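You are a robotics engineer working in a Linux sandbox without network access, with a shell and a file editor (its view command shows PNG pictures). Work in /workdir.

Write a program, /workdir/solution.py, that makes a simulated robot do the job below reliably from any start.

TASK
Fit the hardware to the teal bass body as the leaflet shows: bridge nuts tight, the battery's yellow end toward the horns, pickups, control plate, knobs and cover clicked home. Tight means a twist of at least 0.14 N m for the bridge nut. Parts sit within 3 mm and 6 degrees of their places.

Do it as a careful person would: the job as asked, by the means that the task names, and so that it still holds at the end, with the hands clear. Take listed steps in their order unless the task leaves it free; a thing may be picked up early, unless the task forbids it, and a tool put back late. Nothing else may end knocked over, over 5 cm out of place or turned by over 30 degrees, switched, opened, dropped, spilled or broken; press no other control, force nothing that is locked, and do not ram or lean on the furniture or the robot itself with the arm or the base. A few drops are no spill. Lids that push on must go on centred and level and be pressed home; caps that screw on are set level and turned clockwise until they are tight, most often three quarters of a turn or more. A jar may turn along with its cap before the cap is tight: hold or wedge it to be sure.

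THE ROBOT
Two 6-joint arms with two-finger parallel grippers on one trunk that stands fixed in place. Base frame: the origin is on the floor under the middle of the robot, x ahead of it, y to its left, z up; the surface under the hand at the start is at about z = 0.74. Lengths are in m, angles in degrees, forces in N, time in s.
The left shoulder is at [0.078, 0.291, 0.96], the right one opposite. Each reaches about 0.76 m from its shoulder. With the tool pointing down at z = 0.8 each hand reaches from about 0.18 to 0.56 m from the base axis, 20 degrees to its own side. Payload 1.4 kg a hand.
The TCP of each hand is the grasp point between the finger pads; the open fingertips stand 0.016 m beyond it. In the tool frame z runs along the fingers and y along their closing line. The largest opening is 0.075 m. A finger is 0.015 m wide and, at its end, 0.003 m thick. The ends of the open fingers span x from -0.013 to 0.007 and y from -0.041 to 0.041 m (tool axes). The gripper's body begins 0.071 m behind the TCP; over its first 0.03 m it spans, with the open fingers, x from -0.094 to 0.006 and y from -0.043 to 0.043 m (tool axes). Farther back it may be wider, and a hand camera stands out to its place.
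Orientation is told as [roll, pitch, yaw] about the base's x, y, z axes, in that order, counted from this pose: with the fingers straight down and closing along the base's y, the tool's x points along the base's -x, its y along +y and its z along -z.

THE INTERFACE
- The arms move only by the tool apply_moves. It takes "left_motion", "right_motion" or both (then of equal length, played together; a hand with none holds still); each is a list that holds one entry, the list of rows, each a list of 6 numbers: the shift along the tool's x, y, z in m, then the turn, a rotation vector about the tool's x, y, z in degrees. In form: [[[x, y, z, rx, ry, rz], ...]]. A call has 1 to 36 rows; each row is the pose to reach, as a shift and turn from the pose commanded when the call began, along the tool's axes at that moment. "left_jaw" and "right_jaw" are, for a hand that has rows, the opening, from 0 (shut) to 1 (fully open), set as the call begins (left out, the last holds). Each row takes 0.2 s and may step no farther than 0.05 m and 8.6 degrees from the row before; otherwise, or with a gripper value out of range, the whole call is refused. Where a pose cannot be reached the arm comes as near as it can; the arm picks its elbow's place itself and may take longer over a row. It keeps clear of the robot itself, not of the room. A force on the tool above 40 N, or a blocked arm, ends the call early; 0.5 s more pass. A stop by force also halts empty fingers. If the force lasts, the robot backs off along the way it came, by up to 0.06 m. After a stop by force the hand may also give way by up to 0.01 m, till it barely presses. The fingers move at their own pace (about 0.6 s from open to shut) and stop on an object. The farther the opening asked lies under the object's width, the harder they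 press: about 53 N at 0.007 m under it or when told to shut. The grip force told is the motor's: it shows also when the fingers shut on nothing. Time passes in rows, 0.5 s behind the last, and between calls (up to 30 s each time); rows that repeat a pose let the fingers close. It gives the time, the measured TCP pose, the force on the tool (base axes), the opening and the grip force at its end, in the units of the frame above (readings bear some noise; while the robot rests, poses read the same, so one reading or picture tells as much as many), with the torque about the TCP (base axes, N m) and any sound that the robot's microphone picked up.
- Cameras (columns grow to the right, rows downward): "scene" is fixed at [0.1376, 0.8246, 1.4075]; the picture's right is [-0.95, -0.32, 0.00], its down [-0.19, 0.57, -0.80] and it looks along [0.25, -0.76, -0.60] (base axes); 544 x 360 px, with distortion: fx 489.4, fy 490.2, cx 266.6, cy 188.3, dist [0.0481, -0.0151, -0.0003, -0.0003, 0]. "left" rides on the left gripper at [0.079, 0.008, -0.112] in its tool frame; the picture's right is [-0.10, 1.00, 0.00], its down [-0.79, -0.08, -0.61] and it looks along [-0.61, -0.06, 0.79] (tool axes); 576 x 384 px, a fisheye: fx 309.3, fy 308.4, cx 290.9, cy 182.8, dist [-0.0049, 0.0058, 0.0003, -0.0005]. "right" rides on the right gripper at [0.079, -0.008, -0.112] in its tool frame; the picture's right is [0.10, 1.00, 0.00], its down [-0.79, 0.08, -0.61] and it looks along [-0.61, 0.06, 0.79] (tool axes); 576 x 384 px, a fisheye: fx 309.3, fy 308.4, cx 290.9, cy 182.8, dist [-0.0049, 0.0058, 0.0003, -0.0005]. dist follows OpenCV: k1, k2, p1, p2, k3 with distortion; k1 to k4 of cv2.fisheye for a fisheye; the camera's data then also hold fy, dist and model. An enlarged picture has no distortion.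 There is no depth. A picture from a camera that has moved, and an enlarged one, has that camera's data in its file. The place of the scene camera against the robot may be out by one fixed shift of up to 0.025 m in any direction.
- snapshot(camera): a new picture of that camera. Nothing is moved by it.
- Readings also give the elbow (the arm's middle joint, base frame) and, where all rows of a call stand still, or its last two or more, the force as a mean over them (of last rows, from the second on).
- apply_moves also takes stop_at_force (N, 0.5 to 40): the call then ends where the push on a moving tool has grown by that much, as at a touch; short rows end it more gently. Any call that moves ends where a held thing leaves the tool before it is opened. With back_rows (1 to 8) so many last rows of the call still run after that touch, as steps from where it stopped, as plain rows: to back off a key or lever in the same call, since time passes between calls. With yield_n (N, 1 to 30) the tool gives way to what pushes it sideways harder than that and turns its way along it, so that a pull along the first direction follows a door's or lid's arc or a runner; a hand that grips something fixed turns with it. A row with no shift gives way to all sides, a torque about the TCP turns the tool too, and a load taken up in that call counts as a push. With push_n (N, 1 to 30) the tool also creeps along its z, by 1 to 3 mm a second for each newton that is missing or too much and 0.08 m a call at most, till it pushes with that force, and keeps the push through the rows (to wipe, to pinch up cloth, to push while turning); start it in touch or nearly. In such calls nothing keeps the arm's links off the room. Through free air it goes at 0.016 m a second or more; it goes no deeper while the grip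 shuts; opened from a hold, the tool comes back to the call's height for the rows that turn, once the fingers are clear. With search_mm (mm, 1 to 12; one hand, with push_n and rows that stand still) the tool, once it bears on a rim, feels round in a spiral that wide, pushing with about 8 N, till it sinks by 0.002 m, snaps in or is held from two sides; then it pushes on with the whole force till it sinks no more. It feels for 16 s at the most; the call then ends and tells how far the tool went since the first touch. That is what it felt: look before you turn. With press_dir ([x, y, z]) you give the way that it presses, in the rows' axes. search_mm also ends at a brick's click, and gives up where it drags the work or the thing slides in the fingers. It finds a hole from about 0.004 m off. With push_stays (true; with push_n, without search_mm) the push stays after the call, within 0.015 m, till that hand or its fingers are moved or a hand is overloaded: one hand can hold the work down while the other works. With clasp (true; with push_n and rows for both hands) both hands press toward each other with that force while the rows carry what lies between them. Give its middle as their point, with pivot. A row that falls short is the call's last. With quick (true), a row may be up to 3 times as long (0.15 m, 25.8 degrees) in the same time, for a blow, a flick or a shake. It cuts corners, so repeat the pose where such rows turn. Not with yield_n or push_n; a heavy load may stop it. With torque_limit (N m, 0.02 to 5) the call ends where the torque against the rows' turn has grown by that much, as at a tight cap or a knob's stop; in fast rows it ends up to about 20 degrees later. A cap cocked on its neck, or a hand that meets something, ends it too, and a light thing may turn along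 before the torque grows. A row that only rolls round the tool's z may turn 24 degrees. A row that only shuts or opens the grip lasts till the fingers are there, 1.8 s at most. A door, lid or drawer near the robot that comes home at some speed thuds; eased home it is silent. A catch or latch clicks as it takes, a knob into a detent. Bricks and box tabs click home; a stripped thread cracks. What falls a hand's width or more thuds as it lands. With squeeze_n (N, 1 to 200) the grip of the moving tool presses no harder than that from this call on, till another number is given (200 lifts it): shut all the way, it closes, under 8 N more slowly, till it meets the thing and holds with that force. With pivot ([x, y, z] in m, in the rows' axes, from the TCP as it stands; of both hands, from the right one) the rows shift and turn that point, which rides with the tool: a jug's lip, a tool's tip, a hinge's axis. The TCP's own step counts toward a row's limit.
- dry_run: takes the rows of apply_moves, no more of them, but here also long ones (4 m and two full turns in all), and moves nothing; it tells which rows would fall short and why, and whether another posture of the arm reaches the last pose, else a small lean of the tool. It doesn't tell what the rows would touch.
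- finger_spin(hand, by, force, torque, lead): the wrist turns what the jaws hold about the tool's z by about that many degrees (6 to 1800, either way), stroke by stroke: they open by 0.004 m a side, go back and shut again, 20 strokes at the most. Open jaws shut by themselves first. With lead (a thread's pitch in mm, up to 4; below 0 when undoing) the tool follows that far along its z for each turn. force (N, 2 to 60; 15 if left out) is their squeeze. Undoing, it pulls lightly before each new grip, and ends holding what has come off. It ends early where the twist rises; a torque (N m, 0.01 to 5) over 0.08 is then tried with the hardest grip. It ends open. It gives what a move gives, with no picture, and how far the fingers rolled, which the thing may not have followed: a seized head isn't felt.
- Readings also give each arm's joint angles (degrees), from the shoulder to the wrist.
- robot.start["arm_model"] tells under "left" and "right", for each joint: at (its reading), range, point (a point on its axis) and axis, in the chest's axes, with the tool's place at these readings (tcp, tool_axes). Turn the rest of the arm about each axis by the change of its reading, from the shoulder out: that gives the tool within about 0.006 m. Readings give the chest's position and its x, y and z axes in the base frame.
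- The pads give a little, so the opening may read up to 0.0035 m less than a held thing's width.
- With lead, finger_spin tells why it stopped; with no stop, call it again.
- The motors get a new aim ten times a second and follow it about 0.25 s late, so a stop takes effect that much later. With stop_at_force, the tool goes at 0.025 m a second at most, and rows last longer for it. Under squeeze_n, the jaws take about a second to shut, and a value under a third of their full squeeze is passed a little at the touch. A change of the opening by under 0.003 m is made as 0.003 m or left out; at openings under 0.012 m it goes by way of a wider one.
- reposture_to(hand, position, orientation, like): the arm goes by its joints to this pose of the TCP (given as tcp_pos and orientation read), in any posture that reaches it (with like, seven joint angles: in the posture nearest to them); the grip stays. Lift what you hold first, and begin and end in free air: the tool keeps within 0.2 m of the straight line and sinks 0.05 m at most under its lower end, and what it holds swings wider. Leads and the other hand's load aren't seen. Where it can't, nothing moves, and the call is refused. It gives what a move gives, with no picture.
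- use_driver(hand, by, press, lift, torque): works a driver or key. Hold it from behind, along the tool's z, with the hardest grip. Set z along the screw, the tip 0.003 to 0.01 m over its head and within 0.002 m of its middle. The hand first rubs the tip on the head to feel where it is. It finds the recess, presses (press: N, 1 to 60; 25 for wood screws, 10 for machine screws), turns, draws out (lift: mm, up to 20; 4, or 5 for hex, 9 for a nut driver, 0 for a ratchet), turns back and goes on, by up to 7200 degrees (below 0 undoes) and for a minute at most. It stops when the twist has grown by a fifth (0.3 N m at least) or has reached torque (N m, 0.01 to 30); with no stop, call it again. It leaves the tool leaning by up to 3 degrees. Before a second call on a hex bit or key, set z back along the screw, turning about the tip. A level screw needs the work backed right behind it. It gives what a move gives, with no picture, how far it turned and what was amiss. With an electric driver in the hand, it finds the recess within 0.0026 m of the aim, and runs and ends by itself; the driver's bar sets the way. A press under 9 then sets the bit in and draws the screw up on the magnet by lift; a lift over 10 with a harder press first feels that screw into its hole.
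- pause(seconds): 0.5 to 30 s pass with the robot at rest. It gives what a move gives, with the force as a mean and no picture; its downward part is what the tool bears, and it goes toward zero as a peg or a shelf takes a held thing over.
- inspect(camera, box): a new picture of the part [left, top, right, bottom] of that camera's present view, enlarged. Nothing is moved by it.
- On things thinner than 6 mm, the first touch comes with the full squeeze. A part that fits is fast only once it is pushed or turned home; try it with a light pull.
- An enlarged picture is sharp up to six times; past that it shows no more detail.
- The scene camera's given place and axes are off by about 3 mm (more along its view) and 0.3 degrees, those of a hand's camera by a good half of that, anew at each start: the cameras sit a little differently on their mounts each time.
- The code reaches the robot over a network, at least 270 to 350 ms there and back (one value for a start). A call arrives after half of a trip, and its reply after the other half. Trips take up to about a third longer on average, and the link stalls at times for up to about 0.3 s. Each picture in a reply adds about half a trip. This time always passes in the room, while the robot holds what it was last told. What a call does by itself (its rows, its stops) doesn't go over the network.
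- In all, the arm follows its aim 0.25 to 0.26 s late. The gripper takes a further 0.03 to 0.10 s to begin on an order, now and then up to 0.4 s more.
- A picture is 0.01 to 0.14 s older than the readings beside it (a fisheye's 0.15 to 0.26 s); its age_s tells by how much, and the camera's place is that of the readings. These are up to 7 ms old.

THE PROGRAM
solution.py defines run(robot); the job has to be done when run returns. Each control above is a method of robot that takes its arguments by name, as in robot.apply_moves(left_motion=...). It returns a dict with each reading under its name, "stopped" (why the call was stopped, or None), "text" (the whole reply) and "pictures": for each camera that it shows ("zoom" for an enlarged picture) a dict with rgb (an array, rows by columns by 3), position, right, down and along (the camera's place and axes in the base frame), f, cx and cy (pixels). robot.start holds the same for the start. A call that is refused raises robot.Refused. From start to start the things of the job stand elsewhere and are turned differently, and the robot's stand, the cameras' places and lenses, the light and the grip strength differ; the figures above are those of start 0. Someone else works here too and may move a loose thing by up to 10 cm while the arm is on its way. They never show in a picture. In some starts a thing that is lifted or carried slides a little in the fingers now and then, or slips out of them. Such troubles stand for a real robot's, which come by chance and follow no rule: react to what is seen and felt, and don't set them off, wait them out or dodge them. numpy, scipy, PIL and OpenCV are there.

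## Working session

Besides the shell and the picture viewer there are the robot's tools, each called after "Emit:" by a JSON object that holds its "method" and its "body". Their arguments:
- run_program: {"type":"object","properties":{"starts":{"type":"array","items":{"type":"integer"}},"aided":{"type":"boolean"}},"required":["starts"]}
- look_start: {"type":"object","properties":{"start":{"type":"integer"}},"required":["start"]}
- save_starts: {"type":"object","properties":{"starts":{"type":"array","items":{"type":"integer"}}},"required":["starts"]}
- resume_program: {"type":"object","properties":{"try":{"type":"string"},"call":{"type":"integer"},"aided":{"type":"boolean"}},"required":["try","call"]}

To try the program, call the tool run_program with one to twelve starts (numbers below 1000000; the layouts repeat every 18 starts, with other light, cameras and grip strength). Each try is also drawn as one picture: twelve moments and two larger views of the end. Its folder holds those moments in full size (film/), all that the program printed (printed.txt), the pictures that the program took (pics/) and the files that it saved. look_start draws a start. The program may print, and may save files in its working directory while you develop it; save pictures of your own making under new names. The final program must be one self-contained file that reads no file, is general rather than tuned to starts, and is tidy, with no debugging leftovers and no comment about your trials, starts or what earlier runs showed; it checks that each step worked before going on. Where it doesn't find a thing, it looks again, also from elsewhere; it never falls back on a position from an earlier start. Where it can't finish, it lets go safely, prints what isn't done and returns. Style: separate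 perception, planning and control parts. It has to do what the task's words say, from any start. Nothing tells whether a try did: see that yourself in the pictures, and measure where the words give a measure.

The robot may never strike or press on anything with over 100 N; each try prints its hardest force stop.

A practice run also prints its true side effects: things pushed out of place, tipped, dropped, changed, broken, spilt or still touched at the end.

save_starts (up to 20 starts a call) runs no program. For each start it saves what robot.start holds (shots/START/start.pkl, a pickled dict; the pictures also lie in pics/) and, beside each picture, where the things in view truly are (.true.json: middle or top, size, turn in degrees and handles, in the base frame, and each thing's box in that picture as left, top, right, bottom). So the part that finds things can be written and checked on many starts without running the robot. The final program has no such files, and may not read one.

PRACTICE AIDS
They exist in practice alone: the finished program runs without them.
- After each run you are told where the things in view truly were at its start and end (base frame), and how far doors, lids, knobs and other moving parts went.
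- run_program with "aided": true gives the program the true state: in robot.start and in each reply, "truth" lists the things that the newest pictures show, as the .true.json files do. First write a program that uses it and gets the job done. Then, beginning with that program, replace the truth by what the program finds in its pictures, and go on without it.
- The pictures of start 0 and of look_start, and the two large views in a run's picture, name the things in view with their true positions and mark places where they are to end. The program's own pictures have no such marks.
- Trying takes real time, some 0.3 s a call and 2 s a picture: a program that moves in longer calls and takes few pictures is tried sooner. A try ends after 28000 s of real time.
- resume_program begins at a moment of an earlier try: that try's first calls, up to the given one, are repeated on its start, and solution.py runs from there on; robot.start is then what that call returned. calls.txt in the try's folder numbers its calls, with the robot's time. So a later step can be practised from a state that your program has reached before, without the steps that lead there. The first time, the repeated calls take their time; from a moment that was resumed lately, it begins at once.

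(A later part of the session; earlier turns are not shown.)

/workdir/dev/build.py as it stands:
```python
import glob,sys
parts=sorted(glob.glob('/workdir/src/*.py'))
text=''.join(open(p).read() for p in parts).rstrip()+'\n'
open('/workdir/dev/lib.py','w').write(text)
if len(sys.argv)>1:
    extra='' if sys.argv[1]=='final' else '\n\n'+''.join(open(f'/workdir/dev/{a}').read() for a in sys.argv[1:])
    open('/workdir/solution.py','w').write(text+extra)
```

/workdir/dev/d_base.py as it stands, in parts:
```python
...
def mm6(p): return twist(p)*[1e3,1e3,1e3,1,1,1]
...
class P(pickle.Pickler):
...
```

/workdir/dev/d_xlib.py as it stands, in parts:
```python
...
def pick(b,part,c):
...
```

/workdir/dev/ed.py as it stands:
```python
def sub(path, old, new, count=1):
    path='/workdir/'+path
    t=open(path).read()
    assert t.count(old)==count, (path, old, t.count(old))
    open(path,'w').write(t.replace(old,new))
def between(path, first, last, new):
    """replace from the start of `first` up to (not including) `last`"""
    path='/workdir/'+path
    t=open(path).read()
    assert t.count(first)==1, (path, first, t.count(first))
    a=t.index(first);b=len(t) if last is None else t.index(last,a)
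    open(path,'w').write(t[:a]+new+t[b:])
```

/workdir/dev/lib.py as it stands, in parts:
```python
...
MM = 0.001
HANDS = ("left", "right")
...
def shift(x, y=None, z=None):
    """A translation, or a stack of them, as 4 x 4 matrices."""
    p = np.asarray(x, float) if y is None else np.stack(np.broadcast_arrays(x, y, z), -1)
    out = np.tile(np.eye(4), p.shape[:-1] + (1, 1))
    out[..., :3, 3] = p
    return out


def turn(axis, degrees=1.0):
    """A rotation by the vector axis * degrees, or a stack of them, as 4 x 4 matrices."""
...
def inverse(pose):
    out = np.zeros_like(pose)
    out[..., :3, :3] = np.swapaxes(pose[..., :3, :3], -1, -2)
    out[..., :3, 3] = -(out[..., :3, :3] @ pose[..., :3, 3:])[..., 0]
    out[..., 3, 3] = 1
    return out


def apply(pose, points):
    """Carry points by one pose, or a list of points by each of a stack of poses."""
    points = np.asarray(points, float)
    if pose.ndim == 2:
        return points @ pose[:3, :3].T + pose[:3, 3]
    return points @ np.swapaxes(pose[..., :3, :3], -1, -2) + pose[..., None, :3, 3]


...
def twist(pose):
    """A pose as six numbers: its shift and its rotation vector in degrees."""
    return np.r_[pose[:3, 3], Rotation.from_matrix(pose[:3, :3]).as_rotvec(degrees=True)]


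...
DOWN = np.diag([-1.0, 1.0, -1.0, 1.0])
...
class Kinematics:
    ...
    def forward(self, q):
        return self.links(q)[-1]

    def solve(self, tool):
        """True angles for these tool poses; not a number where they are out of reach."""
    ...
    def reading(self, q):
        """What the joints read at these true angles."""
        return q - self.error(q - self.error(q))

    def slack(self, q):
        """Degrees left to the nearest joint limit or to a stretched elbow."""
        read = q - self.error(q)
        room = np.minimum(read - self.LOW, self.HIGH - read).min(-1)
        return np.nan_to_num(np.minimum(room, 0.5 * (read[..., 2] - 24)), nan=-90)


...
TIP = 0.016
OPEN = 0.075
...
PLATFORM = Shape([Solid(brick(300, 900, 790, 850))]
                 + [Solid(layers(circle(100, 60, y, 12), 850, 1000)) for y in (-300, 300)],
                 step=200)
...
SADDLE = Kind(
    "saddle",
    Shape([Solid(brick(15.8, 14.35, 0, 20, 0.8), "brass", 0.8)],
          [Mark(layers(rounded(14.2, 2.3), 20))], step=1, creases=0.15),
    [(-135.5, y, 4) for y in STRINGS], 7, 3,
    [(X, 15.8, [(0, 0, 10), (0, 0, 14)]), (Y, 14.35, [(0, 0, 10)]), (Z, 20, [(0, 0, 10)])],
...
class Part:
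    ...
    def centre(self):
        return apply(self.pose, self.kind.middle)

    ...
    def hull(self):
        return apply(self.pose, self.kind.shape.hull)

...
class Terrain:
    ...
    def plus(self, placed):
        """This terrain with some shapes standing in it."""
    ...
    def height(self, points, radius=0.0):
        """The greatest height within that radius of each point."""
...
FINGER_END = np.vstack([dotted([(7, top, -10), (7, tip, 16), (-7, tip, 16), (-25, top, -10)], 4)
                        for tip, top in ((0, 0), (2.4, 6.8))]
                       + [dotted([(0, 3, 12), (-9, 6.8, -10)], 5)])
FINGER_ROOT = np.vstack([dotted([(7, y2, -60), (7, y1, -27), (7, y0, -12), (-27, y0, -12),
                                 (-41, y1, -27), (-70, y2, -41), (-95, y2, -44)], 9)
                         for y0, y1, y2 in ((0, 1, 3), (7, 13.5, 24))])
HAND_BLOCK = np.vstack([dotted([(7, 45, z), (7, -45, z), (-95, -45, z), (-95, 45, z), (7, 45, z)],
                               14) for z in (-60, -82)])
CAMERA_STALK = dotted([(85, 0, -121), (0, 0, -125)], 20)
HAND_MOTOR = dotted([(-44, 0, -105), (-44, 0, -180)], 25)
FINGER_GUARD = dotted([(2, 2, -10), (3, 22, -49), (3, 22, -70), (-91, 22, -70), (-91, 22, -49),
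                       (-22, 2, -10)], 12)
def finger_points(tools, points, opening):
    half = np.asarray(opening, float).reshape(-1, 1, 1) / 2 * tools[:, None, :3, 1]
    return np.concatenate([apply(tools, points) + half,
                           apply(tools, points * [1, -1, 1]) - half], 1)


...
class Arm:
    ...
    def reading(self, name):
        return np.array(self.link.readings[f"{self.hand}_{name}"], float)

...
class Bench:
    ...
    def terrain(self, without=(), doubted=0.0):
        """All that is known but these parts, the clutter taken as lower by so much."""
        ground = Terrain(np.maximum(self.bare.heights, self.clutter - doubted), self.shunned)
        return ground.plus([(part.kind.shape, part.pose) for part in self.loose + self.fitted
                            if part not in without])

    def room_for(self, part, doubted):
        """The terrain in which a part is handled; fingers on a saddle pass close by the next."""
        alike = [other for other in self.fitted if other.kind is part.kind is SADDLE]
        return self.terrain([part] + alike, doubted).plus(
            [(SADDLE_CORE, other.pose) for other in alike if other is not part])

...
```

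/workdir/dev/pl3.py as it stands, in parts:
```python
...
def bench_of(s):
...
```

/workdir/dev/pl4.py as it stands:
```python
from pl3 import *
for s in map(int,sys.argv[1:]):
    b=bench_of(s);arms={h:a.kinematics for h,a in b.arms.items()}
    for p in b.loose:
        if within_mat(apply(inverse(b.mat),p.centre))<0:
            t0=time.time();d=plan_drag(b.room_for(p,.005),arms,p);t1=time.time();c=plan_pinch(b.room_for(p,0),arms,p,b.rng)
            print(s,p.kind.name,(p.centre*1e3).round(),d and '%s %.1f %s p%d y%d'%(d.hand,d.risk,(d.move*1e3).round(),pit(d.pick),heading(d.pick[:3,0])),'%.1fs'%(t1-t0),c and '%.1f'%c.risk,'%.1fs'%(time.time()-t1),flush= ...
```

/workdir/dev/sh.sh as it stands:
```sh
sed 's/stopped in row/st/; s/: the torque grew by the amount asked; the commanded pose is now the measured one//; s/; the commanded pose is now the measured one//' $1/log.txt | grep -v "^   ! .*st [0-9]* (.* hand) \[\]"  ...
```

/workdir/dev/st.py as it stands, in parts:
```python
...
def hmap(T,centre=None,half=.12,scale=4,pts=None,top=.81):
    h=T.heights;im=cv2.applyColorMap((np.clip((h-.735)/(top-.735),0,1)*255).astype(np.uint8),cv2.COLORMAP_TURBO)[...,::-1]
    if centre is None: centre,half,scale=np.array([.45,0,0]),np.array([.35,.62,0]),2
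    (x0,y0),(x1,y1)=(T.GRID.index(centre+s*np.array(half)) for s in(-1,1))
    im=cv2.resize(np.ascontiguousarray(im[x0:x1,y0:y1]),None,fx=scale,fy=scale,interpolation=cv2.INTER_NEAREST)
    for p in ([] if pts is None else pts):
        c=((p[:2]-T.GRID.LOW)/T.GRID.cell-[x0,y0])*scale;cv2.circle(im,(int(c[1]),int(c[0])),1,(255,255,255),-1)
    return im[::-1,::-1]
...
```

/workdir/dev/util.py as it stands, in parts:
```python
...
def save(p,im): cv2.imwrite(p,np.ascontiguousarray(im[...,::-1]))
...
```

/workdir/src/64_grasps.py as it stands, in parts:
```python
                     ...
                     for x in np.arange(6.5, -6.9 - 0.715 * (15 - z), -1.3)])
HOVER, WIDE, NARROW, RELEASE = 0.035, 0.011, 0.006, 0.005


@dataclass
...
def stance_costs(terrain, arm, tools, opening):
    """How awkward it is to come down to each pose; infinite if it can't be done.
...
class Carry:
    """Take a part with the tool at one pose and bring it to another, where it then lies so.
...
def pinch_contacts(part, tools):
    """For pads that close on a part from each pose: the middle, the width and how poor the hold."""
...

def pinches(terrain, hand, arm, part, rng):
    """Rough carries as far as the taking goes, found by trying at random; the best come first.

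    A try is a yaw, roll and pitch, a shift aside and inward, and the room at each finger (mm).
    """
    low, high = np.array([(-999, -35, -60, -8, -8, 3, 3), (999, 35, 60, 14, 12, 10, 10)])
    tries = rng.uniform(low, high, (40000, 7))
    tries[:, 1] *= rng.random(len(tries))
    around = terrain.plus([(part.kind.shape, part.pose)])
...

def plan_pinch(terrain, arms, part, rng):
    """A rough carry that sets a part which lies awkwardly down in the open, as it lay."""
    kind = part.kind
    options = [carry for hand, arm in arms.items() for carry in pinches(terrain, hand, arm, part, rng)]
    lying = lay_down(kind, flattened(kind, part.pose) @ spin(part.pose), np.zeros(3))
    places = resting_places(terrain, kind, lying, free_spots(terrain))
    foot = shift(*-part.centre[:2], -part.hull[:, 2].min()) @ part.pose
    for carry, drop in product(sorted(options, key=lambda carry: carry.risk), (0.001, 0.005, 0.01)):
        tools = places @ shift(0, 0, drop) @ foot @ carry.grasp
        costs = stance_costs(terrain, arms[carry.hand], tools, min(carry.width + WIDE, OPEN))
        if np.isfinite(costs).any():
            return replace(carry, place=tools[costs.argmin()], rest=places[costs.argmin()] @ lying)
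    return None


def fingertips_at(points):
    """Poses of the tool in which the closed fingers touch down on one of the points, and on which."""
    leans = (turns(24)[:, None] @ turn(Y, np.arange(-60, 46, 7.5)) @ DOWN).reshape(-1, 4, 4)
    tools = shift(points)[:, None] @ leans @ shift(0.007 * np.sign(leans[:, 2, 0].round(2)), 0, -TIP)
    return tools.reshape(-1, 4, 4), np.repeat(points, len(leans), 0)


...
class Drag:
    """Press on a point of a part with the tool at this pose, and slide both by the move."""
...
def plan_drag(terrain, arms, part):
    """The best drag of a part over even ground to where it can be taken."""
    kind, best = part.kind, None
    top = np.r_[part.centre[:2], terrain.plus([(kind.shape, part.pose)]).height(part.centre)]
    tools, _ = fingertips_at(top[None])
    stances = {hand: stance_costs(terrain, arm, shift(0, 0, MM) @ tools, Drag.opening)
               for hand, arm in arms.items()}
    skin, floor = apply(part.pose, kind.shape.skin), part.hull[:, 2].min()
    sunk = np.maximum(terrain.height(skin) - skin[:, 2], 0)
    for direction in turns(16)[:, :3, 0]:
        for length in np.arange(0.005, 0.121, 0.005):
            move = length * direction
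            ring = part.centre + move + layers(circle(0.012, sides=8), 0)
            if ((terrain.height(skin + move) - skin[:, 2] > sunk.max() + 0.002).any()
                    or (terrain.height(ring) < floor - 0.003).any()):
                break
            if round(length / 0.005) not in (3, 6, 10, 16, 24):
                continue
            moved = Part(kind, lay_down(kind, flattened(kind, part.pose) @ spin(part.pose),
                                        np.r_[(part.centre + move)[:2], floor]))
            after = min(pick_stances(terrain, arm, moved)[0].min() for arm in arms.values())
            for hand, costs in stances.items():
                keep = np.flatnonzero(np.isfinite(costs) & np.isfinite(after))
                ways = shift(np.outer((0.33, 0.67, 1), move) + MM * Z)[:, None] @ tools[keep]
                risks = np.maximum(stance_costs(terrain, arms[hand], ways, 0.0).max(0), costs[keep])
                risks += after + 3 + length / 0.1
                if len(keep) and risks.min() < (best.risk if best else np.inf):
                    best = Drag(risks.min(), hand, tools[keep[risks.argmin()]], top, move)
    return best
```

```bash
cd /workdir/dev && cat > pl5.py <<'E'
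from pl3 import *
b=bench_of(7);p=[p for p in b.loose if p.kind is SADDLE and p.centre[0]<.18][0];print(b.brink,mm6(p.pose),p.hull.min(0),p.hull.max(0),mm6(b.body),mm6(b.mat))
T=b.room_for(p,1);save('/tmp/a.png',hmap(b.terrain(doubted=1),p.centre+[.04,0,0],.14,5))
def dist(points):
    box = PLATFORM.solids[0].corners
    return np.linalg.norm(points - np.clip(points, box.min(0), box.max(0)), axis=2).min(1)
for hand in HANDS:
  arm=b.arms[hand].kinematics;print(hand,arm.offset)
  rows=[]
  for yaw in range(-180,180,15):
    for pitch in range(-45,50,5):
      for roll in range(-30,31,10):
        rows.append((yaw,roll,pitch))
  R=np.array(rows,float);tools=shift(p.centre)@turn(Z,R[:,0])@turn(X,R[:,1])@turn(Y,R[:,2])@DOWN@shift(0,0,-TIP+.001)
  q=arm.solve(tools);ok=arm.slack(q)>2;R,tools,q=R[ok],tools[ok],q[ok]
  rd=arm.ideal.forward(arm.reading(q));o=np.full(len(q),.028)
  kf=dist(finger_points(rd,FINGER_GUARD,np.maximum(o,.032)))-.019;kc=dist(apply(rd,np.array([(0.091, arm.side * 0.008, -0.121)])))-.029
  def cl(P,r): return (P[...,2]-T.height(P,r)).min(1)
  c=np.c_[kf,kc,cl(finger_points(tools,FINGER_END,o),.002),cl(finger_points(tools,FINGER_ROOT,o),.006)-.004,cl(apply(tools,HAND_BLOCK),.008)-.006,cl(apply(tools,CAMERA_STALK),.02)-.02,cl(apply(tools,HAND_MOTOR),.038)-.035]
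  for k in np.argsort(-c.min(1))[:12]: print(R[k],(c[k]*1e3).round(),'slack %.0f'%arm.slack(q[k]),((rd[k]-tools[k])[:3,3]*1e3).round(),twist(rd[k]@inverse(tools[k]))[3:].round(1))
E
export OMP_NUM_THREADS=1; python3 pl5.py
```

```text
0.14594051377052886 [166.84 147.05 747.78 -69.11  69.39  69.11] [0.16 0.15 0.74] [0.17 0.17 0.76] [344.05 -27.25 792.    -0.    -0.   -90.23] [343.94 -26.43 752.     0.     0.    -0.31]
left [-0.06 -0.18  0.45  1.53 -0.43 -5.07]
[  0. -20.   5.] [-3.  1.  1.  4. 14.  9. 70.] slack 17 [ 1. -4.  0.] [-0.4  0.3  4.7]
[  0. -10.   5.] [-3.  7.  3.  1. 14. 16. 35.] slack 21 [ 1. -6. -0.] [-0.7 -0.4  4.9]
[  0. -20.  10.] [ 2.  7. -2. -3.  6. 11. 65.] slack 21 [ 1. -4. -0.] [0.1 0.3 4.6]
[-15. -10.   5.] [-5.  7.  0. -5. 10. 16. 35.] slack 25 [-1. -6. -1.] [-0.5 -0.5  4.9]
[  0. -30.  10.] [ 4. -4. -6. -4.  9.  1. 57.] slack 19 [ 1. -2. -0.] [0.4 1.  4.2]
[ 15. -20.  15.] [-6. 12. -0. -5.  6. 12. 59.] slack 19 [ 2. -3. -1.] [0.2 0.5 4.5]
[ 15. -30.  15.] [-7.  1. -3. -2.  9. -2. 51.] slack 15 [ 1. -1. -0.] [0.3 1.2 4.1]
[-15. -20.   5.] [-3.  1. -3. -7.  6. 10. 30.] slack 23 [-0. -5. -0.] [-0.   0.2  4.6]
[0. 0. 5.] [-4.  9.  6. -7. 16. 18. 36.] slack 27 [ 0. -7. -1.] [-0.9 -1.2  5. ]
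[  0. -10.  10.] [ 1. 13.  1. -7.  5. 18. 30.] slack 26 [ 1. -5. -1.] [-0.2 -0.5  4.8]
[  0. -20.   0.] [-9. -5.  1. 10. 27.  6. 74.] slack 12 [ 1. -5.  1.] [-0.9  0.4  4.7]
[  0. -30.   5.] [-2. -9. -2.  3. 17. -1. 61.] slack 14 [ 1. -2.  1.] [-0.1  1.1  4.3]
right [-0.04  0.67 -0.01 -0.14  1.1   3.69]
[0. 0. 5.] [-7. 22.  6. -7. 16. 18. 36.] slack 19 [-5.  5.  8.] [1.9 1.7 3.7]
[-15. -10.   5.] [-9. 24.  0. -5. 10. 16. 35.] slack 10 [-6.  5.  9.] [2.1 2.3 3.4]
[ 0. 10.  0.] [-11.   9.   4.  -9.  16.  12.  39.] slack 30 [-5.  5.  7.] [1.5 1.1 3.9]
[0. 0. 0.] [-11.  15.   7.  -3.  25.  14.  41.] slack 20 [-5.  5.  8.] [1.6 1.8 3.7]
[  0. -10.   0.] [-11.  17.   4.   6.  25.  12.  79.] slack 6 [-5.  4.  8.] [1.5 2.4 3.5]
[-15.   0.  10.] [ -8.  29.   2. -12.   7.  20.  31.] slack 22 [-5.  5.  8.] [2.2 1.5 3.7]
[15.  0. 10.] [ -9.  28.   2. -12.   7.  20.  31.] slack 9 [-4.  4.  8.] [2.2 1.8 3.6]
[ 0.  0. 10.] [ -4.  28.   5. -12.   7.  20.  31.] slack 16 [-5.  5.  8.] [2.2 1.7 3.6]
[ 0. 10.  5.] [ -7.  16.   3. -13.   7.  16.  35.] slack 28 [-5.  5.  7.] [1.9 1.  3.8]
[15. 10.  5.] [-11.  15.   0. -13.   7.  16.  35.] slack 24 [-4.  5.  7.] [2.  1.1 3.8]
[105.  30. -20.] [ -8.  82. -10. -14. -14.  21.  31.] slack 14 [0. 8. 6.] [3.7 0.6 3. ]
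[-15. -10.  10.] [ -6.  30.  -1. -14.  -2.  18.  30.] slack 9 [-6.  5.  9.] [2.4 2.1 3.4]
```

View /tmp/a.png

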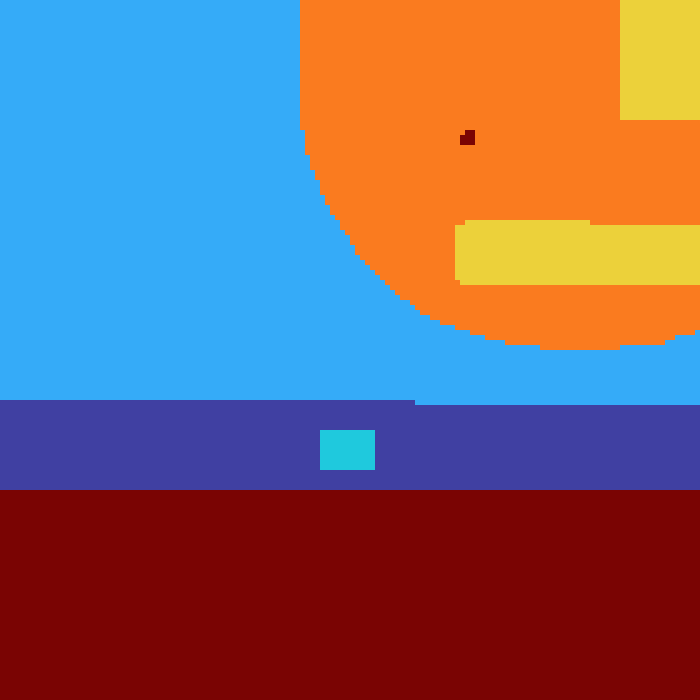

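```bash
cd /workdir/dev && grep -n "study.*saddle (1" ../runs/038_start43/log.txt | head -5; cat > e3.py <<'E'
from ed import *
between('src/64_grasps.py','def pinches(','def plan_pinch(','''def lenient_costs(terrain, arm, tools, openings):
    """Stance costs that grow with how far a pose would have to go up and ahead to be feasible."""
    costs = np.full(len(tools), np.inf)
    for leeway in (0, 1.5, 3, 6, 12):
        left = np.isinf(costs)
        costs[left] = OUT_OF_BOUNDS * leeway + stance_costs(
            terrain, arm, shift(leeway * MM * (X + Z)) @ tools[left], openings[left])
    return costs


def pinches(terrain, hand, arm, part, rng):
    """Rough carries as far as the taking goes, found by trying at random; the best come first.

    A try is a yaw, roll and pitch, a shift aside and inward, and the room at each finger (mm).
    """
    low, high = np.array([(-999, -35, -60, -8, -8, 3, 3), (999, 35, 60, 14, 12, 10, 10)])
    tries = rng.uniform(low, high, (40000, 7))
    tries[:, 1:3] *= rng.random((len(tries), 2)) ** 0.7
    around = terrain.plus([(part.kind.shape, part.pose)])
    for scatter in (1.0, 0.8, 0.6, 0.4, 0.0):
        yaw, roll, pitch, aside, bite = tries.T[:5]
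        tools = (shift(part.centre) @ turn(Z, yaw) @ turn(X, roll) @ turn(Y, pitch) @ DOWN
                 @ shift(aside * MM, 0, bite * MM - TIP))
        keep = arm.slack(arm.solve(tools)) > 3
        tries, tools, room = tries[keep], tools[keep], tries[keep, 5:] * MM
        if not keep.any():
            return []
        middle, width, risks = map(np.concatenate, zip(*(
            pinch_contacts(part, batch) for batch in np.array_split(tools, 10))))
        tools, openings = tools @ shift(0, middle, 0), width + room.sum(1)
        picks = tools @ shift(0, (room[:, 0] - room[:, 1]) / 2, 0)
        risks = np.where((risks < 5) & (openings < OPEN), risks + 1 + 0.002 * (1 / room).sum(1),
                         np.inf)
        keep = np.isfinite(risks)
        risks[keep] += lenient_costs(around, arm, picks[keep], openings[keep])
        best = [k for k in np.argsort(risks)[:40] if np.isfinite(risks[k])]
        if not best:
            return []
        tries = np.repeat(tries[best], 4000 // len(best), 0)
        tries = np.clip(tries + scatter * rng.normal(0, (8, 4, 5, 2, 1.5, 1.5, 1.5), tries.shape),
                        low, high)
    return [Carry(risks[k], risks[k], hand, inverse(part.pose) @ tools[k], width[k], openings[k],
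                  picks[k], None, rough=True) for k in best[:10] if risks[k] < OUT_OF_BOUNDS]


''')
sub('src/64_grasps.py','HOVER, WIDE, NARROW, RELEASE = 0.035, 0.011, 0.006, 0.005\n','HOVER, WIDE, NARROW, RELEASE = 0.035, 0.011, 0.006, 0.005\nOUT_OF_BOUNDS = 20\n')
E
python3 e3.py; cd .. && python3 dev/build.py && cd dev; cat > pl6.py <<'E'
from pl3 import *
b=bench_of(7);arms={h:a.kinematics for h,a in b.arms.items()};p=[p for p in b.loose if p.kind is SADDLE and p.centre[0]<.18][0]
for yaw in map(float,sys.argv[1:]):
  for dx in(-.002,0,.002):
    p.pose=shift(.167+dx,.157,.7478)@turn(Z,yaw)@turn(Y,90)@shift(-SADDLE.middle)
    t1=time.time();c=plan_pinch(b.room_for(p,0),arms,p,b.rng)
    print(yaw,dx,c and '%s %.1f w%.0f o%.0f %s %s'%(c.hand,c.risk,c.width*1e3,c.opening*1e3,Rotation.from_matrix((c.pick@DOWN)[:3,:3]).as_euler('YXZ',True).round(),((apply(c.pick,TIP*Z)-p.centre)*1e3).round()),'%.1fs'%(time.time()-t1),flush=True)
E
export OMP_NUM_THREADS=1; (timeout 250 python3 pl6.py 0 30 > /tmp/o1 2>&1 &) ; timeout 250 python3 pl6.py 90 60 > /tmp/o2 2>&1; sleep 3; cat /tmp/o1 /tmp/o2
```

```text
245:  study [1122|1867] saddle (166 156 747) T89 s0.69 n 3 sup 0.62 col 1.00 sure 0.0
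0.0 -0.002 left 4.4 w16 o27 [ 2. -5. -3.] [ 8. -1.  1.] 5.9s
0.0 0 left 4.3 w16 o28 [ 2. -5. -1.] [ 7. -0.  1.] 5.7s
0.0 0.002 left 4.0 w15 o34 [ 4. -7.  1.] [4. 0. 2.] 5.8s
30.0 -0.002 left 4.9 w19 o32 [ 3. -5. -2.] [8. 1. 1.] 5.9s
30.0 0 left 4.9 w20 o31 [ 2. -5. -3.] [6. 0. 2.] 5.6s
30.0 0.002 left 4.8 w23 o35 [  6. -10.  -8.] [ 0. -2.  1.] 6.7s
90.0 -0.002 left 4.0 w22 o41 [ 5. -7. -4.] [ 6. -0.  1.] 6.2s
90.0 0 left 3.9 w21 o32 [ 2. -4. -5.] [ 4. -2.  1.] 5.9s
90.0 0.002 left 3.5 w21 o37 [ 1. -3. -5.] [ 4. -0.  2.] 5.9s
60.0 -0.002 left 4.1 w23 o36 [ 6. -7. -5.] [ 5. -1.  2.] 5.6s
60.0 0 left 4.0 w24 o40 [ 6. -9. -3.] [ 4. -1.  1.] 5.8s
60.0 0.002 left 3.8 w23 o38 [ 4. -4. -4.] [2. 2. 2.] 5.9s
```

```bash
cd /workdir/dev && cat > e4.py <<'E'
from ed import *
sub('src/64_grasps.py','''    top = np.r_[part.centre[:2], terrain.plus([(kind.shape, part.pose)]).height(part.centre)]
    tools, _ = fingertips_at(top[None])
''','''    tops = part.centre + 0.004 * np.array([0 * X, X, -X, Y, -Y])
    tops[:, 2] = terrain.plus([(kind.shape, part.pose)]).height(tops)
    tools, tops = fingertips_at(tops)
''')
sub('src/64_grasps.py','''                    best = Drag(risks.min(), hand, tools[keep[risks.argmin()]], top, move)''','''                    k = keep[risks.argmin()]
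                    best = Drag(risks.min(), hand, tools[k], tops[k], move)''')
sub('src/64_grasps.py','''    stances = {hand: stance_costs(terrain, arm, shift(0, 0, MM) @ tools, Drag.opening)
''','''    stances = {hand: stance_costs(terrain, arm, shift(0, 0, MM) @ tools, Drag.opening)
               + np.linalg.norm((tops - part.centre)[:, :2], axis=1) / 0.004
''')
E
python3 e4.py; cd .. && python3 dev/build.py && cd dev; export OMP_NUM_THREADS=1; timeout 250 python3 pl4.py 7 14 | grep saddle; cd ..; python3 dev/names.py; python3 dev/build.py d_base.py d_log.py d_run.py
```

```text
7 saddle [219. 388. 748.] left 4.2 [11. 11.  0.] p7 y-150 5.8s 2.0 3.4s
7 saddle [167. 157. 748.] None 0.8s 4.0 6.6s
14 saddle [181. 147. 748.] None 0.9s 1.9 6.3s
undefined {}
unused []
unused attrs []
long [610, 614, 973, 1109, 1113, 1161, 1284, 1397, 1580, 2069, 2082, 2084, 2595, 2633, 2689]
```

Emit:
{"method": "run_program", "body": {"starts": [61,62,48,49,50,51], "aided": true}}

```text
start 61: the program ran to its end; ended at 2003 s after 834 calls; force stops 0; side effects: none; picture: runs/041_start61/film.png
truly, at the start (base frame, m): bass body middle [0.343, -0.024, 0.782], turned -90.0 degrees; bass bridge middle [0.389, 0.278, 0.757], turned -6.0 degrees; string saddle middle [0.168, 0.158, 0.747], turned 90.0 degrees; string saddle middle [0.535, 0.273, 0.762], turned -147.0 degrees; string saddle middle [0.224, 0.387, 0.748], turned 48.0 degrees; string saddle middle [0.443, 0.245, 0.762], turned -90.0 degrees; bass battery middle [0.495, -0.303, 0.765], turned 43.0 degrees; wide pickup middle [0.263, -0.29, 0.768], turned -90.0 degrees; slim pickup middle [0.291, -0.366, 0.762], turned -24.0 degrees; bridge nut middle [0.444, 0.375, 0.751], turned -172.0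 degrees; bridge nut middle [0.492, 0.301, 0.759], turned 168.0 degrees; control plate middle [0.36, -0.33, 0.77], turned -90.0 degrees; dome knob middle [0.548, -0.281, 0.761], turned 51.0 degrees; dome knob middle [0.561, -0.372, 0.761], turned 74.0 degrees; dome knob middle [0.402, -0.4, 0.761], turned -123.0 degrees; battery cover middle [0.502, -0.417, 0.758], turned 123.0 degrees
truly, at the end (base frame, m): bass body middle [0.343, -0.024, 0.782], turned -90.0 degrees; bass bridge middle [0.346, 0.122, 0.797], turned -90.0 degrees; string saddle middle [0.168, 0.158, 0.747], turned 90.0 degrees; string saddle middle [0.549, 0.343, 0.762], turned -145.0 degrees; string saddle middle [0.317, 0.111, 0.806], turned -90.0 degrees; string saddle middle [0.443, 0.245, 0.762], turned -90.0 degrees; bass battery middle [0.495, -0.303, 0.765], turned 43.0 degrees; wide pickup middle [0.346, 0.03, 0.788], turned -90.0 degrees; slim pickup middle [0.346, -0.05, 0.788], turned 90.0 degrees; bridge nut middle [0.4, 0.11, 0.81], turned 0.0 degrees; bridge nut middle [0.292, 0.11, 0.81], turned 149.0 degrees; control plate middle [0.36, -0.33, 0.77], turned -90.0 degrees; dome knob middle [0.548, -0.281, 0.761], turned 51.0 degrees; dome knob middle [0.561, -0.372, 0.761], turned 74.0 degrees; dome knob middle [0.402, -0.4, 0.761], turned -123.0 degrees; battery cover middle [0.502, -0.417, 0.758], turned 123.0 degrees
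truly, parts that move: mailer left lid wing turns from 90 (shut) to 0 (open) degrees: 0 at the start, 0 to 0 on the way, 0 at the end
  TROUBLE [583|1147] the saddle does not lie as it did
  TROUBLE [598|1163] the saddle is not where it was
  TROUBLE [615|1215] the saddle does not lie as it did
  TROUBLE [708|1342] no camera can look there
  TROUBLE [721|1357] no camera can look there
  TROUBLE [740|1401] the saddle does not lie as it did
  TROUBLE [749|1409] no camera can look there
  TROUBLE [760|1422] no camera can look there
  TROUBLE [775|1439] no camera can look there
  TROUBLE [785|1448] no camera can look there
  TROUBLE [801|1494] the saddle does not lie as it did
  TROUBLE [809|1499] no camera can look there
  TROUBLE [828|1550] the saddle does not lie as it did
Stopped: the saddle does not lie as it did.
Not done: saddle, saddle, saddle, control plate, knob, knob, knob, battery, battery cover.
hops 6 [834|1553] cpu 337 mem 494

start 62: the program ran to its end; ended at 2660 s after 1295 calls; force stops 1, the hardest at 40 N; side effects: none; picture: runs/041_start62/film.png
truly, at the start (base frame, m): bass body middle [0.393, -0.124, 0.782], turned -90.0 degrees; bass bridge middle [0.328, 0.148, 0.757], turned -90.0 degrees; string saddle middle [0.591, 0.209, 0.762], turned -92.0 degrees; string saddle middle [0.22, -0.057, 0.747], turned 118.0 degrees; string saddle middle [0.448, 0.264, 0.762], turned 167.0 degrees; string saddle middle [0.599, 0.155, 0.762], turned -38.0 degrees; bass battery middle [0.584, -0.395, 0.765], turned 50.0 degrees; wide pickup middle [0.242, -0.385, 0.768], turned -174.0 degrees; slim pickup middle [0.274, -0.502, 0.762], turned -135.0 degrees; bridge nut middle [0.261, 0.259, 0.759], turned -58.0 degrees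; bridge nut middle [0.427, 0.143, 0.759], turned 173.0 degrees; control plate middle [0.435, -0.43, 0.766], turned 84.0 degrees; dome knob middle [0.482, -0.357, 0.761], turned 92.0 degrees; dome knob middle [0.552, -0.453, 0.761], turned -50.0 degrees; dome knob middle [0.368, -0.491, 0.761], turned 47.0 degrees; battery cover middle [0.539, -0.518, 0.757], turned 122.0 degrees
truly, at the end (base frame, m): bass body middle [0.393, -0.124, 0.782], turned -90.0 degrees; bass bridge middle [0.395, 0.021, 0.797], turned -90.0 degrees; string saddle middle [0.386, 0.01, 0.806], turned -90.0 degrees; string saddle middle [0.405, 0.01, 0.806], turned -90.0 degrees; string saddle middle [0.367, 0.011, 0.806], turned 90.0 degrees; string saddle middle [0.424, 0.011, 0.806], turned -90.0 degrees; wide pickup middle [0.396, -0.07, 0.788], turned -90.0 degrees; slim pickup middle [0.396, -0.15, 0.788], turned -90.0 degrees; bridge nut middle [0.342, 0.01, 0.81], turned -30.0 degrees; bridge nut middle [0.45, 0.01, 0.81], turned -54.0 degrees; control plate middle [0.296, -0.04, 0.791], turned 90.0 degrees; dome knob middle [0.296, -0.04, 0.807], turned 164.0 degrees; dome knob middle [0.296, 0.0, 0.807], turned -1.0 degrees; dome knob middle [0.296, -0.08, 0.807], turned 116.0 degrees; battery cover middle [0.491, -0.05, 0.798], turned -90.0 degrees; plectrum tin middle [0.278, -0.58, 0.748], turned -84.0 degrees
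  TROUBLE [225|396] the slim pickup is not in the fingers as it should be
  TROUBLE [246|417] the slim pickup is not where it was
  TROUBLE [679|1069] a pose is out of reach
  TROUBLE [738|1156] the saddle does not lie as it did
  TROUBLE [851|1313] the saddle is not where it was
All hardware is fitted.
hops 19 [1295|1817] cpu 228 mem 545

start 48: the program ran to its end; ended at 5107 s after 2744 calls; force stops 0; side effects: none; picture: runs/041_start48/film.png
truly, at the start (base frame, m): bass body middle [0.443, 0.026, 0.782], turned -90.0 degrees; bass bridge middle [0.632, 0.352, 0.757], turned 158.0 degrees; string saddle middle [0.432, 0.404, 0.762], turned -50.0 degrees; string saddle middle [0.278, 0.194, 0.75], turned -94.0 degrees; string saddle middle [0.444, 0.289, 0.762], turned 60.0 degrees; string saddle middle [0.579, 0.252, 0.762], turned 13.0 degrees; bass battery middle [0.677, -0.246, 0.765], turned 60.0 degrees; wide pickup middle [0.363, -0.24, 0.768], turned -90.0 degrees; slim pickup middle [0.334, -0.322, 0.762], turned -83.0 degrees; bridge nut middle [0.483, 0.308, 0.759], turned 42.0 degrees; bridge nut middle [0.375, 0.303, 0.759], turned -59.0 degrees; control plate middle [0.46, -0.28, 0.77], turned -90.0 degrees; dome knob middle [0.52, -0.225, 0.761], turned -90.0 degrees; dome knob middle [0.425, -0.394, 0.749], turned 150.0 degrees; dome knob middle [0.588, -0.335, 0.761], turned -34.0 degrees; battery cover middle [0.67, -0.341, 0.758], turned -98.0 degrees
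truly, at the end (base frame, m): bass body middle [0.443, 0.027, 0.782], turned -90.0 degrees; bass bridge middle [0.446, 0.171, 0.797], turned -89.0 degrees; string saddle middle [0.417, 0.16, 0.806], turned -89.0 degrees; string saddle middle [0.437, 0.161, 0.806], turned -89.0 degrees; string saddle middle [0.475, 0.161, 0.806], turned 91.0 degrees; string saddle middle [0.455, 0.161, 0.806], turned -89.0 degrees; wide pickup middle [0.446, 0.08, 0.788], turned 90.0 degrees; slim pickup middle [0.446, 0.0, 0.788], turned -89.0 degrees; bridge nut middle [0.392, 0.16, 0.81], turned -68.0 degrees; bridge nut middle [0.5, 0.16, 0.81], turned -137.0 degrees; control plate middle [0.346, 0.11, 0.791], turned -90.0 degrees; dome knob middle [0.346, 0.11, 0.807], turned 169.0 degrees; dome knob middle [0.346, 0.07, 0.807], turned 3.0 degrees; dome knob middle [0.346, 0.15, 0.807], turned 28.0 degrees; battery cover middle [0.541, 0.1, 0.798], turned -89.0 degrees; plectrum tin middle [0.328, -0.43, 0.748], turned -84.0 degrees
  TROUBLE [322|578] the wide pickup does not enter its seat
  TROUBLE [522|768] the wide pickup does not enter its seat
  TROUBLE [723|978] the wide pickup does not enter its seat
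  TROUBLE [916|1197] the wide pickup does not enter its seat
  TROUBLE [1136|1439] the wide pickup does not enter its seat
  TROUBLE [1162|1468] the wide pickup is not where it was
  TROUBLE [1405|1685] the bridge does not come to lie as it is needed
  TROUBLE [1433|1711] the bridge does not lie as it did
  TROUBLE [1539|1806] the bridge does not come to lie as it is needed
  TROUBLE [1639|1894] the bridge does not come to lie as it is needed
  TROUBLE [1734|1977] the bridge does not come to lie as it is needed
  TROUBLE [1830|2065] the bridge does not come to lie as it is needed
All hardware is fitted.
hops 153 [2744|3239] cpu 310 mem 491

start 49: the program ran to its end; ended at 2626 s after 1355 calls; force stops 0; side effects: none; picture: runs/041_start49/film.png
truly, at the start (base frame, m): bass body middle [0.446, -0.08, 0.782], turned -94.0 degrees; bass bridge middle [0.399, 0.195, 0.757], turned -94.0 degrees; string saddle middle [0.554, 0.243, 0.762], turned 95.0 degrees; string saddle middle [0.336, 0.293, 0.762], turned -92.0 degrees; string saddle middle [0.595, 0.244, 0.762], turned 80.0 degrees; string saddle middle [0.656, 0.15, 0.762], turned 46.0 degrees; bass battery middle [0.557, -0.354, 0.765], turned -4.0 degrees; wide pickup middle [0.358, -0.376, 0.768], turned -89.0 degrees; slim pickup middle [0.658, -0.411, 0.762], turned -159.0 degrees; bridge nut middle [0.295, 0.188, 0.747], turned -107.0 degrees; bridge nut middle [0.479, 0.324, 0.751], turned -14.0 degrees; control plate middle [0.356, -0.469, 0.766], turned -156.0 degrees; dome knob middle [0.506, -0.336, 0.761], turned -94.0 degrees; dome knob middle [0.276, -0.382, 0.761], turned -177.0 degrees; dome knob middle [0.497, -0.47, 0.761], turned -119.0 degrees; battery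 cover middle [0.461, -0.338, 0.758], turned 85.0 degrees
truly, at the end (base frame, m): bass body middle [0.446, -0.08, 0.782], turned -94.0 degrees; bass bridge middle [0.459, 0.065, 0.797], turned -94.0 degrees; string saddle middle [0.429, 0.056, 0.806], turned 86.0 degrees; string saddle middle [0.468, 0.053, 0.806], turned -94.0 degrees; string saddle middle [0.487, 0.052, 0.806], turned 86.0 degrees; string saddle middle [0.448, 0.054, 0.806], turned 86.0 degrees; bass battery middle [0.548, -0.014, 0.785], turned -94.0 degrees; wide pickup middle [0.452, -0.027, 0.788], turned -94.0 degrees; slim pickup middle [0.447, -0.107, 0.788], turned -93.0 degrees; bridge nut middle [0.511, 0.05, 0.81], turned -119.0 degrees; control plate middle [0.354, 0.01, 0.791], turned -93.0 degrees; battery cover middle [0.548, -0.013, 0.798], turned -94.0 degrees; plectrum tin middle [0.329, -0.537, 0.748], turned -82.0 degrees; tuner box middle [0.433, -0.528, 0.749], turned -3.0 degrees; mailer left front ear middle [0.316, -0.7, 0.741], turned to -0.0 degrees (shut 90.0, open 0.0); mailer left inner wall middle [0.413, -0.626, 0.741], turned to 0.0 degrees (shut 90.0, open 0.0)
truly, parts that move: mailer left front ear turns from 90 (shut) to 0 (open) degrees: -0 at the start, -0 to -0 on the way, -0 at the end; mailer left inner wall turns from 90 (shut) to 0 (open) degrees: 0 at the start, 0 to 0 on the way, 0 at the end
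  TROUBLE [198|392] no clear way for the right arm
  TROUBLE [1016|1488] the knob does not lie as it did
  TROUBLE [1288|1792] the battery cover does not enter its seat
All hardware is fitted.
hops 48 [1355|1865] cpu 200 mem 592

start 50: the program ran to its end; ended at 2090 s after 944 calls; force stops 0; side effects: none; picture: runs/041_start50/film.png
truly, at the start (base frame, m): bass body middle [0.357, -0.069, 0.782], turned -90.0 degrees; bass bridge middle [0.294, 0.203, 0.757], turned -90.0 degrees; string saddle middle [0.181, 0.147, 0.748], turned 51.0 degrees; string saddle middle [0.427, 0.267, 0.762], turned 22.0 degrees; string saddle middle [0.436, 0.298, 0.762], turned 158.0 degrees; string saddle middle [0.425, 0.156, 0.762], turned -67.0 degrees; bass battery middle [0.516, -0.353, 0.765], turned 4.0 degrees; wide pickup middle [0.249, -0.345, 0.768], turned -83.0 degrees; slim pickup middle [0.275, -0.415, 0.768], turned -90.0 degrees; bridge nut middle [0.265, 0.283, 0.759], turned -23.0 degrees; bridge nut middle [0.35, 0.288, 0.759], turned 73.0 degrees; control plate middle [0.372, -0.376, 0.77], turned -90.0 degrees; dome knob middle [0.579, -0.328, 0.761], turned 11.0 degrees; dome knob middle [0.57, -0.44, 0.761], turned -174.0 degrees; dome knob middle [0.446, -0.373, 0.761], turned 140.0 degrees; battery cover middle [0.47, -0.464, 0.757], turned -46.0 degrees
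truly, at the end (base frame, m): bass body middle [0.357, -0.069, 0.782], turned -90.0 degrees; bass bridge middle [0.361, 0.076, 0.797], turned -90.0 degrees; string saddle middle [0.185, 0.179, 0.748], turned 19.0 degrees; string saddle middle [0.352, 0.065, 0.806], turned 90.0 degrees; string saddle middle [0.332, 0.066, 0.806], turned -91.0 degrees; bass battery middle [0.516, -0.353, 0.765], turned 4.0 degrees; wide pickup middle [0.361, -0.015, 0.788], turned -90.0 degrees; slim pickup middle [0.36, -0.095, 0.788], turned -91.0 degrees; bridge nut middle [0.307, 0.065, 0.81], turned -40.0 degrees; control plate middle [0.372, -0.376, 0.77], turned -90.0 degrees; dome knob middle [0.579, -0.328, 0.761], turned 11.0 degrees; dome knob middle [0.57, -0.44, 0.761], turned -174.0 degrees; dome knob middle [0.446, -0.373, 0.761], turned 140.0 degrees; battery cover middle [0.47, -0.464, 0.757], turned -46.0 degrees; plectrum tin middle [0.228, -0.53, 0.748], turned -84.0 degrees; tuner box middle [0.333, -0.528, 0.749], turned -3.0 degrees
  TROUBLE [418|709] the bridge nut does not lie as it did
  TROUBLE [434|728] the bridge nut is not where it was
  TROUBLE [715|1097] the saddle does not lie as it did
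  TROUBLE [739|1131] the saddle does not lie as it did
  TROUBLE [761|1194] the saddle does not lie as it did
  TROUBLE [806|1274] the saddle is not where it was
  TROUBLE [827|1302] the saddle is not where it was
  TROUBLE [853|1341] the saddle does not lie as it did
  TROUBLE [875|1372] the saddle does not lie as it did
  TROUBLE [896|1396] the saddle is not where it was
  TROUBLE [920|1432] the saddle does not lie as it did
  TROUBLE [940|1454] the saddle is not where it was
Stopped: the saddle is not where it was.
Not done: saddle, control plate, knob, knob, knob, battery, battery cover.
hops 9 [944|1457] cpu 243 mem 502

start 51: the program ran to its end; ended at 2457 s after 1259 calls; force stops 0; side effects: none; picture: runs/041_start51/film.png
truly, at the start (base frame, m): bass body middle [0.343, -0.024, 0.782], turned -90.0 degrees; bass bridge middle [0.294, 0.24, 0.757], turned 105.0 degrees; string saddle middle [0.179, 0.371, 0.75], turned -143.0 degrees; string saddle middle [0.371, 0.33, 0.762], turned -80.0 degrees; string saddle middle [0.441, 0.343, 0.762], turned -45.0 degrees; string saddle middle [0.407, 0.244, 0.762], turned -54.0 degrees; bass battery middle [0.566, -0.321, 0.765], turned 98.0 degrees; wide pickup middle [0.227, -0.272, 0.768], turned 81.0 degrees; slim pickup middle [0.262, -0.337, 0.762], turned 115.0 degrees; bridge nut middle [0.281, 0.315, 0.759], turned -150.0 degrees; bridge nut middle [0.487, 0.348, 0.759], turned 67.0 degrees; control plate middle [0.363, -0.346, 0.766], turned 73.0 degrees; dome knob middle [0.474, -0.288, 0.761], turned 143.0 degrees; dome knob middle [0.42, -0.33, 0.761], turned -90.0 degrees; dome knob middle [0.42, -0.385, 0.761], turned -90.0 degrees; battery cover middle [0.571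, -0.407, 0.758], turned -163.0 degrees
truly, at the end (base frame, m): bass body middle [0.343, -0.024, 0.782], turned -90.0 degrees; bass bridge middle [0.345, 0.122, 0.797], turned -90.0 degrees; string saddle middle [0.373, 0.111, 0.806], turned -90.0 degrees; string saddle middle [0.335, 0.111, 0.806], turned -90.0 degrees; string saddle middle [0.316, 0.111, 0.806], turned -91.0 degrees; string saddle middle [0.354, 0.111, 0.806], turned -90.0 degrees; wide pickup middle [0.346, 0.03, 0.788], turned 90.0 degrees; slim pickup middle [0.346, -0.05, 0.788], turned 90.0 degrees; bridge nut middle [0.292, 0.11, 0.81], turned 117.0 degrees; bridge nut middle [0.4, 0.11, 0.81], turned -134.0 degrees; control plate middle [0.246, 0.06, 0.791], turned 90.0 degrees; dome knob middle [0.245, 0.1, 0.807], turned -156.0 degrees; dome knob middle [0.246, 0.06, 0.807], turned -27.0 degrees; dome knob middle [0.246, 0.02, 0.807], turned 164.0 degrees; battery cover middle [0.441, 0.05, 0.798], turned -89.0 degrees; plectrum tin middle [0.228, -0.48, 0.748], turned -84.0 degrees
  TROUBLE [666|1081] the saddle does not lie as it did
  TROUBLE [699|1115] the saddle is not in the fingers as it should be
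  TROUBLE [754|1192] the saddle does not lie as it did
  TROUBLE [778|1214] the saddle is not where it was
  TROUBLE [805|1257] the saddle is not in the fingers as it should be
All hardware is fitted.
hops 33 [1259|1760] cpu 237 mem 496
```

```bash
cd /workdir; sh dev/sh.sh runs/041_start61 | awk '/== saddle/{f=1} f' | grep -v "^Trying" | head -90
```

```text
== saddle 0
  study [580|1141] saddle (534 271 762) T0 s0.56 n 2 sup 0.60 col 0.95 sure 2.1
  plan [580|1143] left  c1.5 r1.2 w16 o27 -15>-15 
  TROUBLE [583|1147] the saddle does not lie as it did
== saddle 0
  TROUBLE [598|1163] the saddle is not where it was
== saddle 0
  study [612|1189] saddle (164 157 747) T89 s0.69 n 3 sup 0.61 col 1.00 sure 0.7
  plan [612|1207] left ROUGH c4.8 r4.8 w17 o30 4>4 rest (328 306 759)
  TROUBLE [615|1215] the saddle does not lie as it did
== saddle 0
  study [633|1242] saddle (221 385 748) T90 s0.63 n 3 sup 0.65 col 1.00 sure 3.0
  plan [633|1250] left ROUGH c2.2 r2.2 w15 o35 2>2 rest (309 301 760)
  sight (1.8 0.9 -0.4) 0.3 deg sup 0.74
  study [657|1277] saddle (318 302 760) T90 s0.63 n 2 sup 0.69 col 1.00 sure 1.8
  plan [657|1280] left  c8.7 r2.3 w14 o25 30>-52 rest (373 301 752)
  sight (-0.3 -0.4 -0.2) 0.2 deg sup 0.74
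  held (-0.5 0.0 -1.0 -0.0 0.2 0.0) 0.81 w13.4
  held (0.7 -0.3 0.1 -0.1 0.4 -0.1) 0.78 w13.4
  plan [673|1301] left  c1.2 r1.1 w16 o27 -8>-8 
  sight (-3.6 3.1 -0.1) 1.3 deg sup 0.68
  held (-1.2 0.3 1.0 -0.0 -0.1 -0.1) 0.64 w15.0
   aim off (-0.0 -1.2 11.4 -0.3 0.3 0.3) held (-0.2 0.1 0.5 0.0 0.6 -0.2) 0.65 seat (2.0 -0.9 0.2) 0.79 0.76
   aim off (-0.4 1.5 4.1 0.3 -0.0 -0.1) held (-0.1 0.2 0.1 -0.1 -0.1 -0.0) 0.67 seat (2.1 -0.9 0.2) 0.78 0.75
   aim off (0.2 1.0 -7.1 0.3 1.6 0.1) held (-0.3 0.0 -0.0 0.0 1.7 -0.0) 0.63 seat (2.0 -0.9 -0.3) 0.00 0.75
   bear 4 (0.2 -0.3 -1.8) 0.1 deg F (2 -1 3)
  measure [701|1332] -0.3 [([0.317, 0.111, 0.806], 0)]
CHECKPOINT saddle call 702 t 1721.6
== saddle 1
  TROUBLE [708|1342] no camera can look there
== saddle 1
  TROUBLE [721|1357] no camera can look there
== saddle 1
  study [737|1379] saddle (164 157 747) T90 s0.69 n 3 sup 0.67 col 1.00 sure 0.0
  plan [737|1394] left ROUGH c4.9 r4.9 w18 o29 2>2 rest (368 292 759)
  TROUBLE [740|1401] the saddle does not lie as it did
== saddle 1
  TROUBLE [749|1409] no camera can look there
== saddle 1
  TROUBLE [760|1422] no camera can look there
== saddle 1
  TROUBLE [775|1439] no camera can look there
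== saddle 1
  TROUBLE [785|1448] no camera can look there
== saddle 1
  study [798|1462] saddle (164 156 747) T88 s0.69 n 3 sup 0.60 col 1.00 sure 0.8
  plan [798|1486] left ROUGH c8.0 r8.0 w17 o25 2>2 rest (376 311 759)
  TROUBLE [801|1494] the saddle does not lie as it did
== saddle 1
  TROUBLE [809|1499] no camera can look there
== saddle 1
  study [825|1517] saddle (164 157 747) T89 s0.69 n 3 sup 0.65 col 0.99 sure 0.0
  plan [825|1543] left ROUGH c10.6 r10.6 w17 o27 2>2 rest (376 311 759)
  TROUBLE [828|1550] the saddle does not lie as it did
Stopped: the saddle does not lie as it did.
Not done: saddle, saddle, saddle, control plate, knob, knob, knob, battery, battery cover.
```

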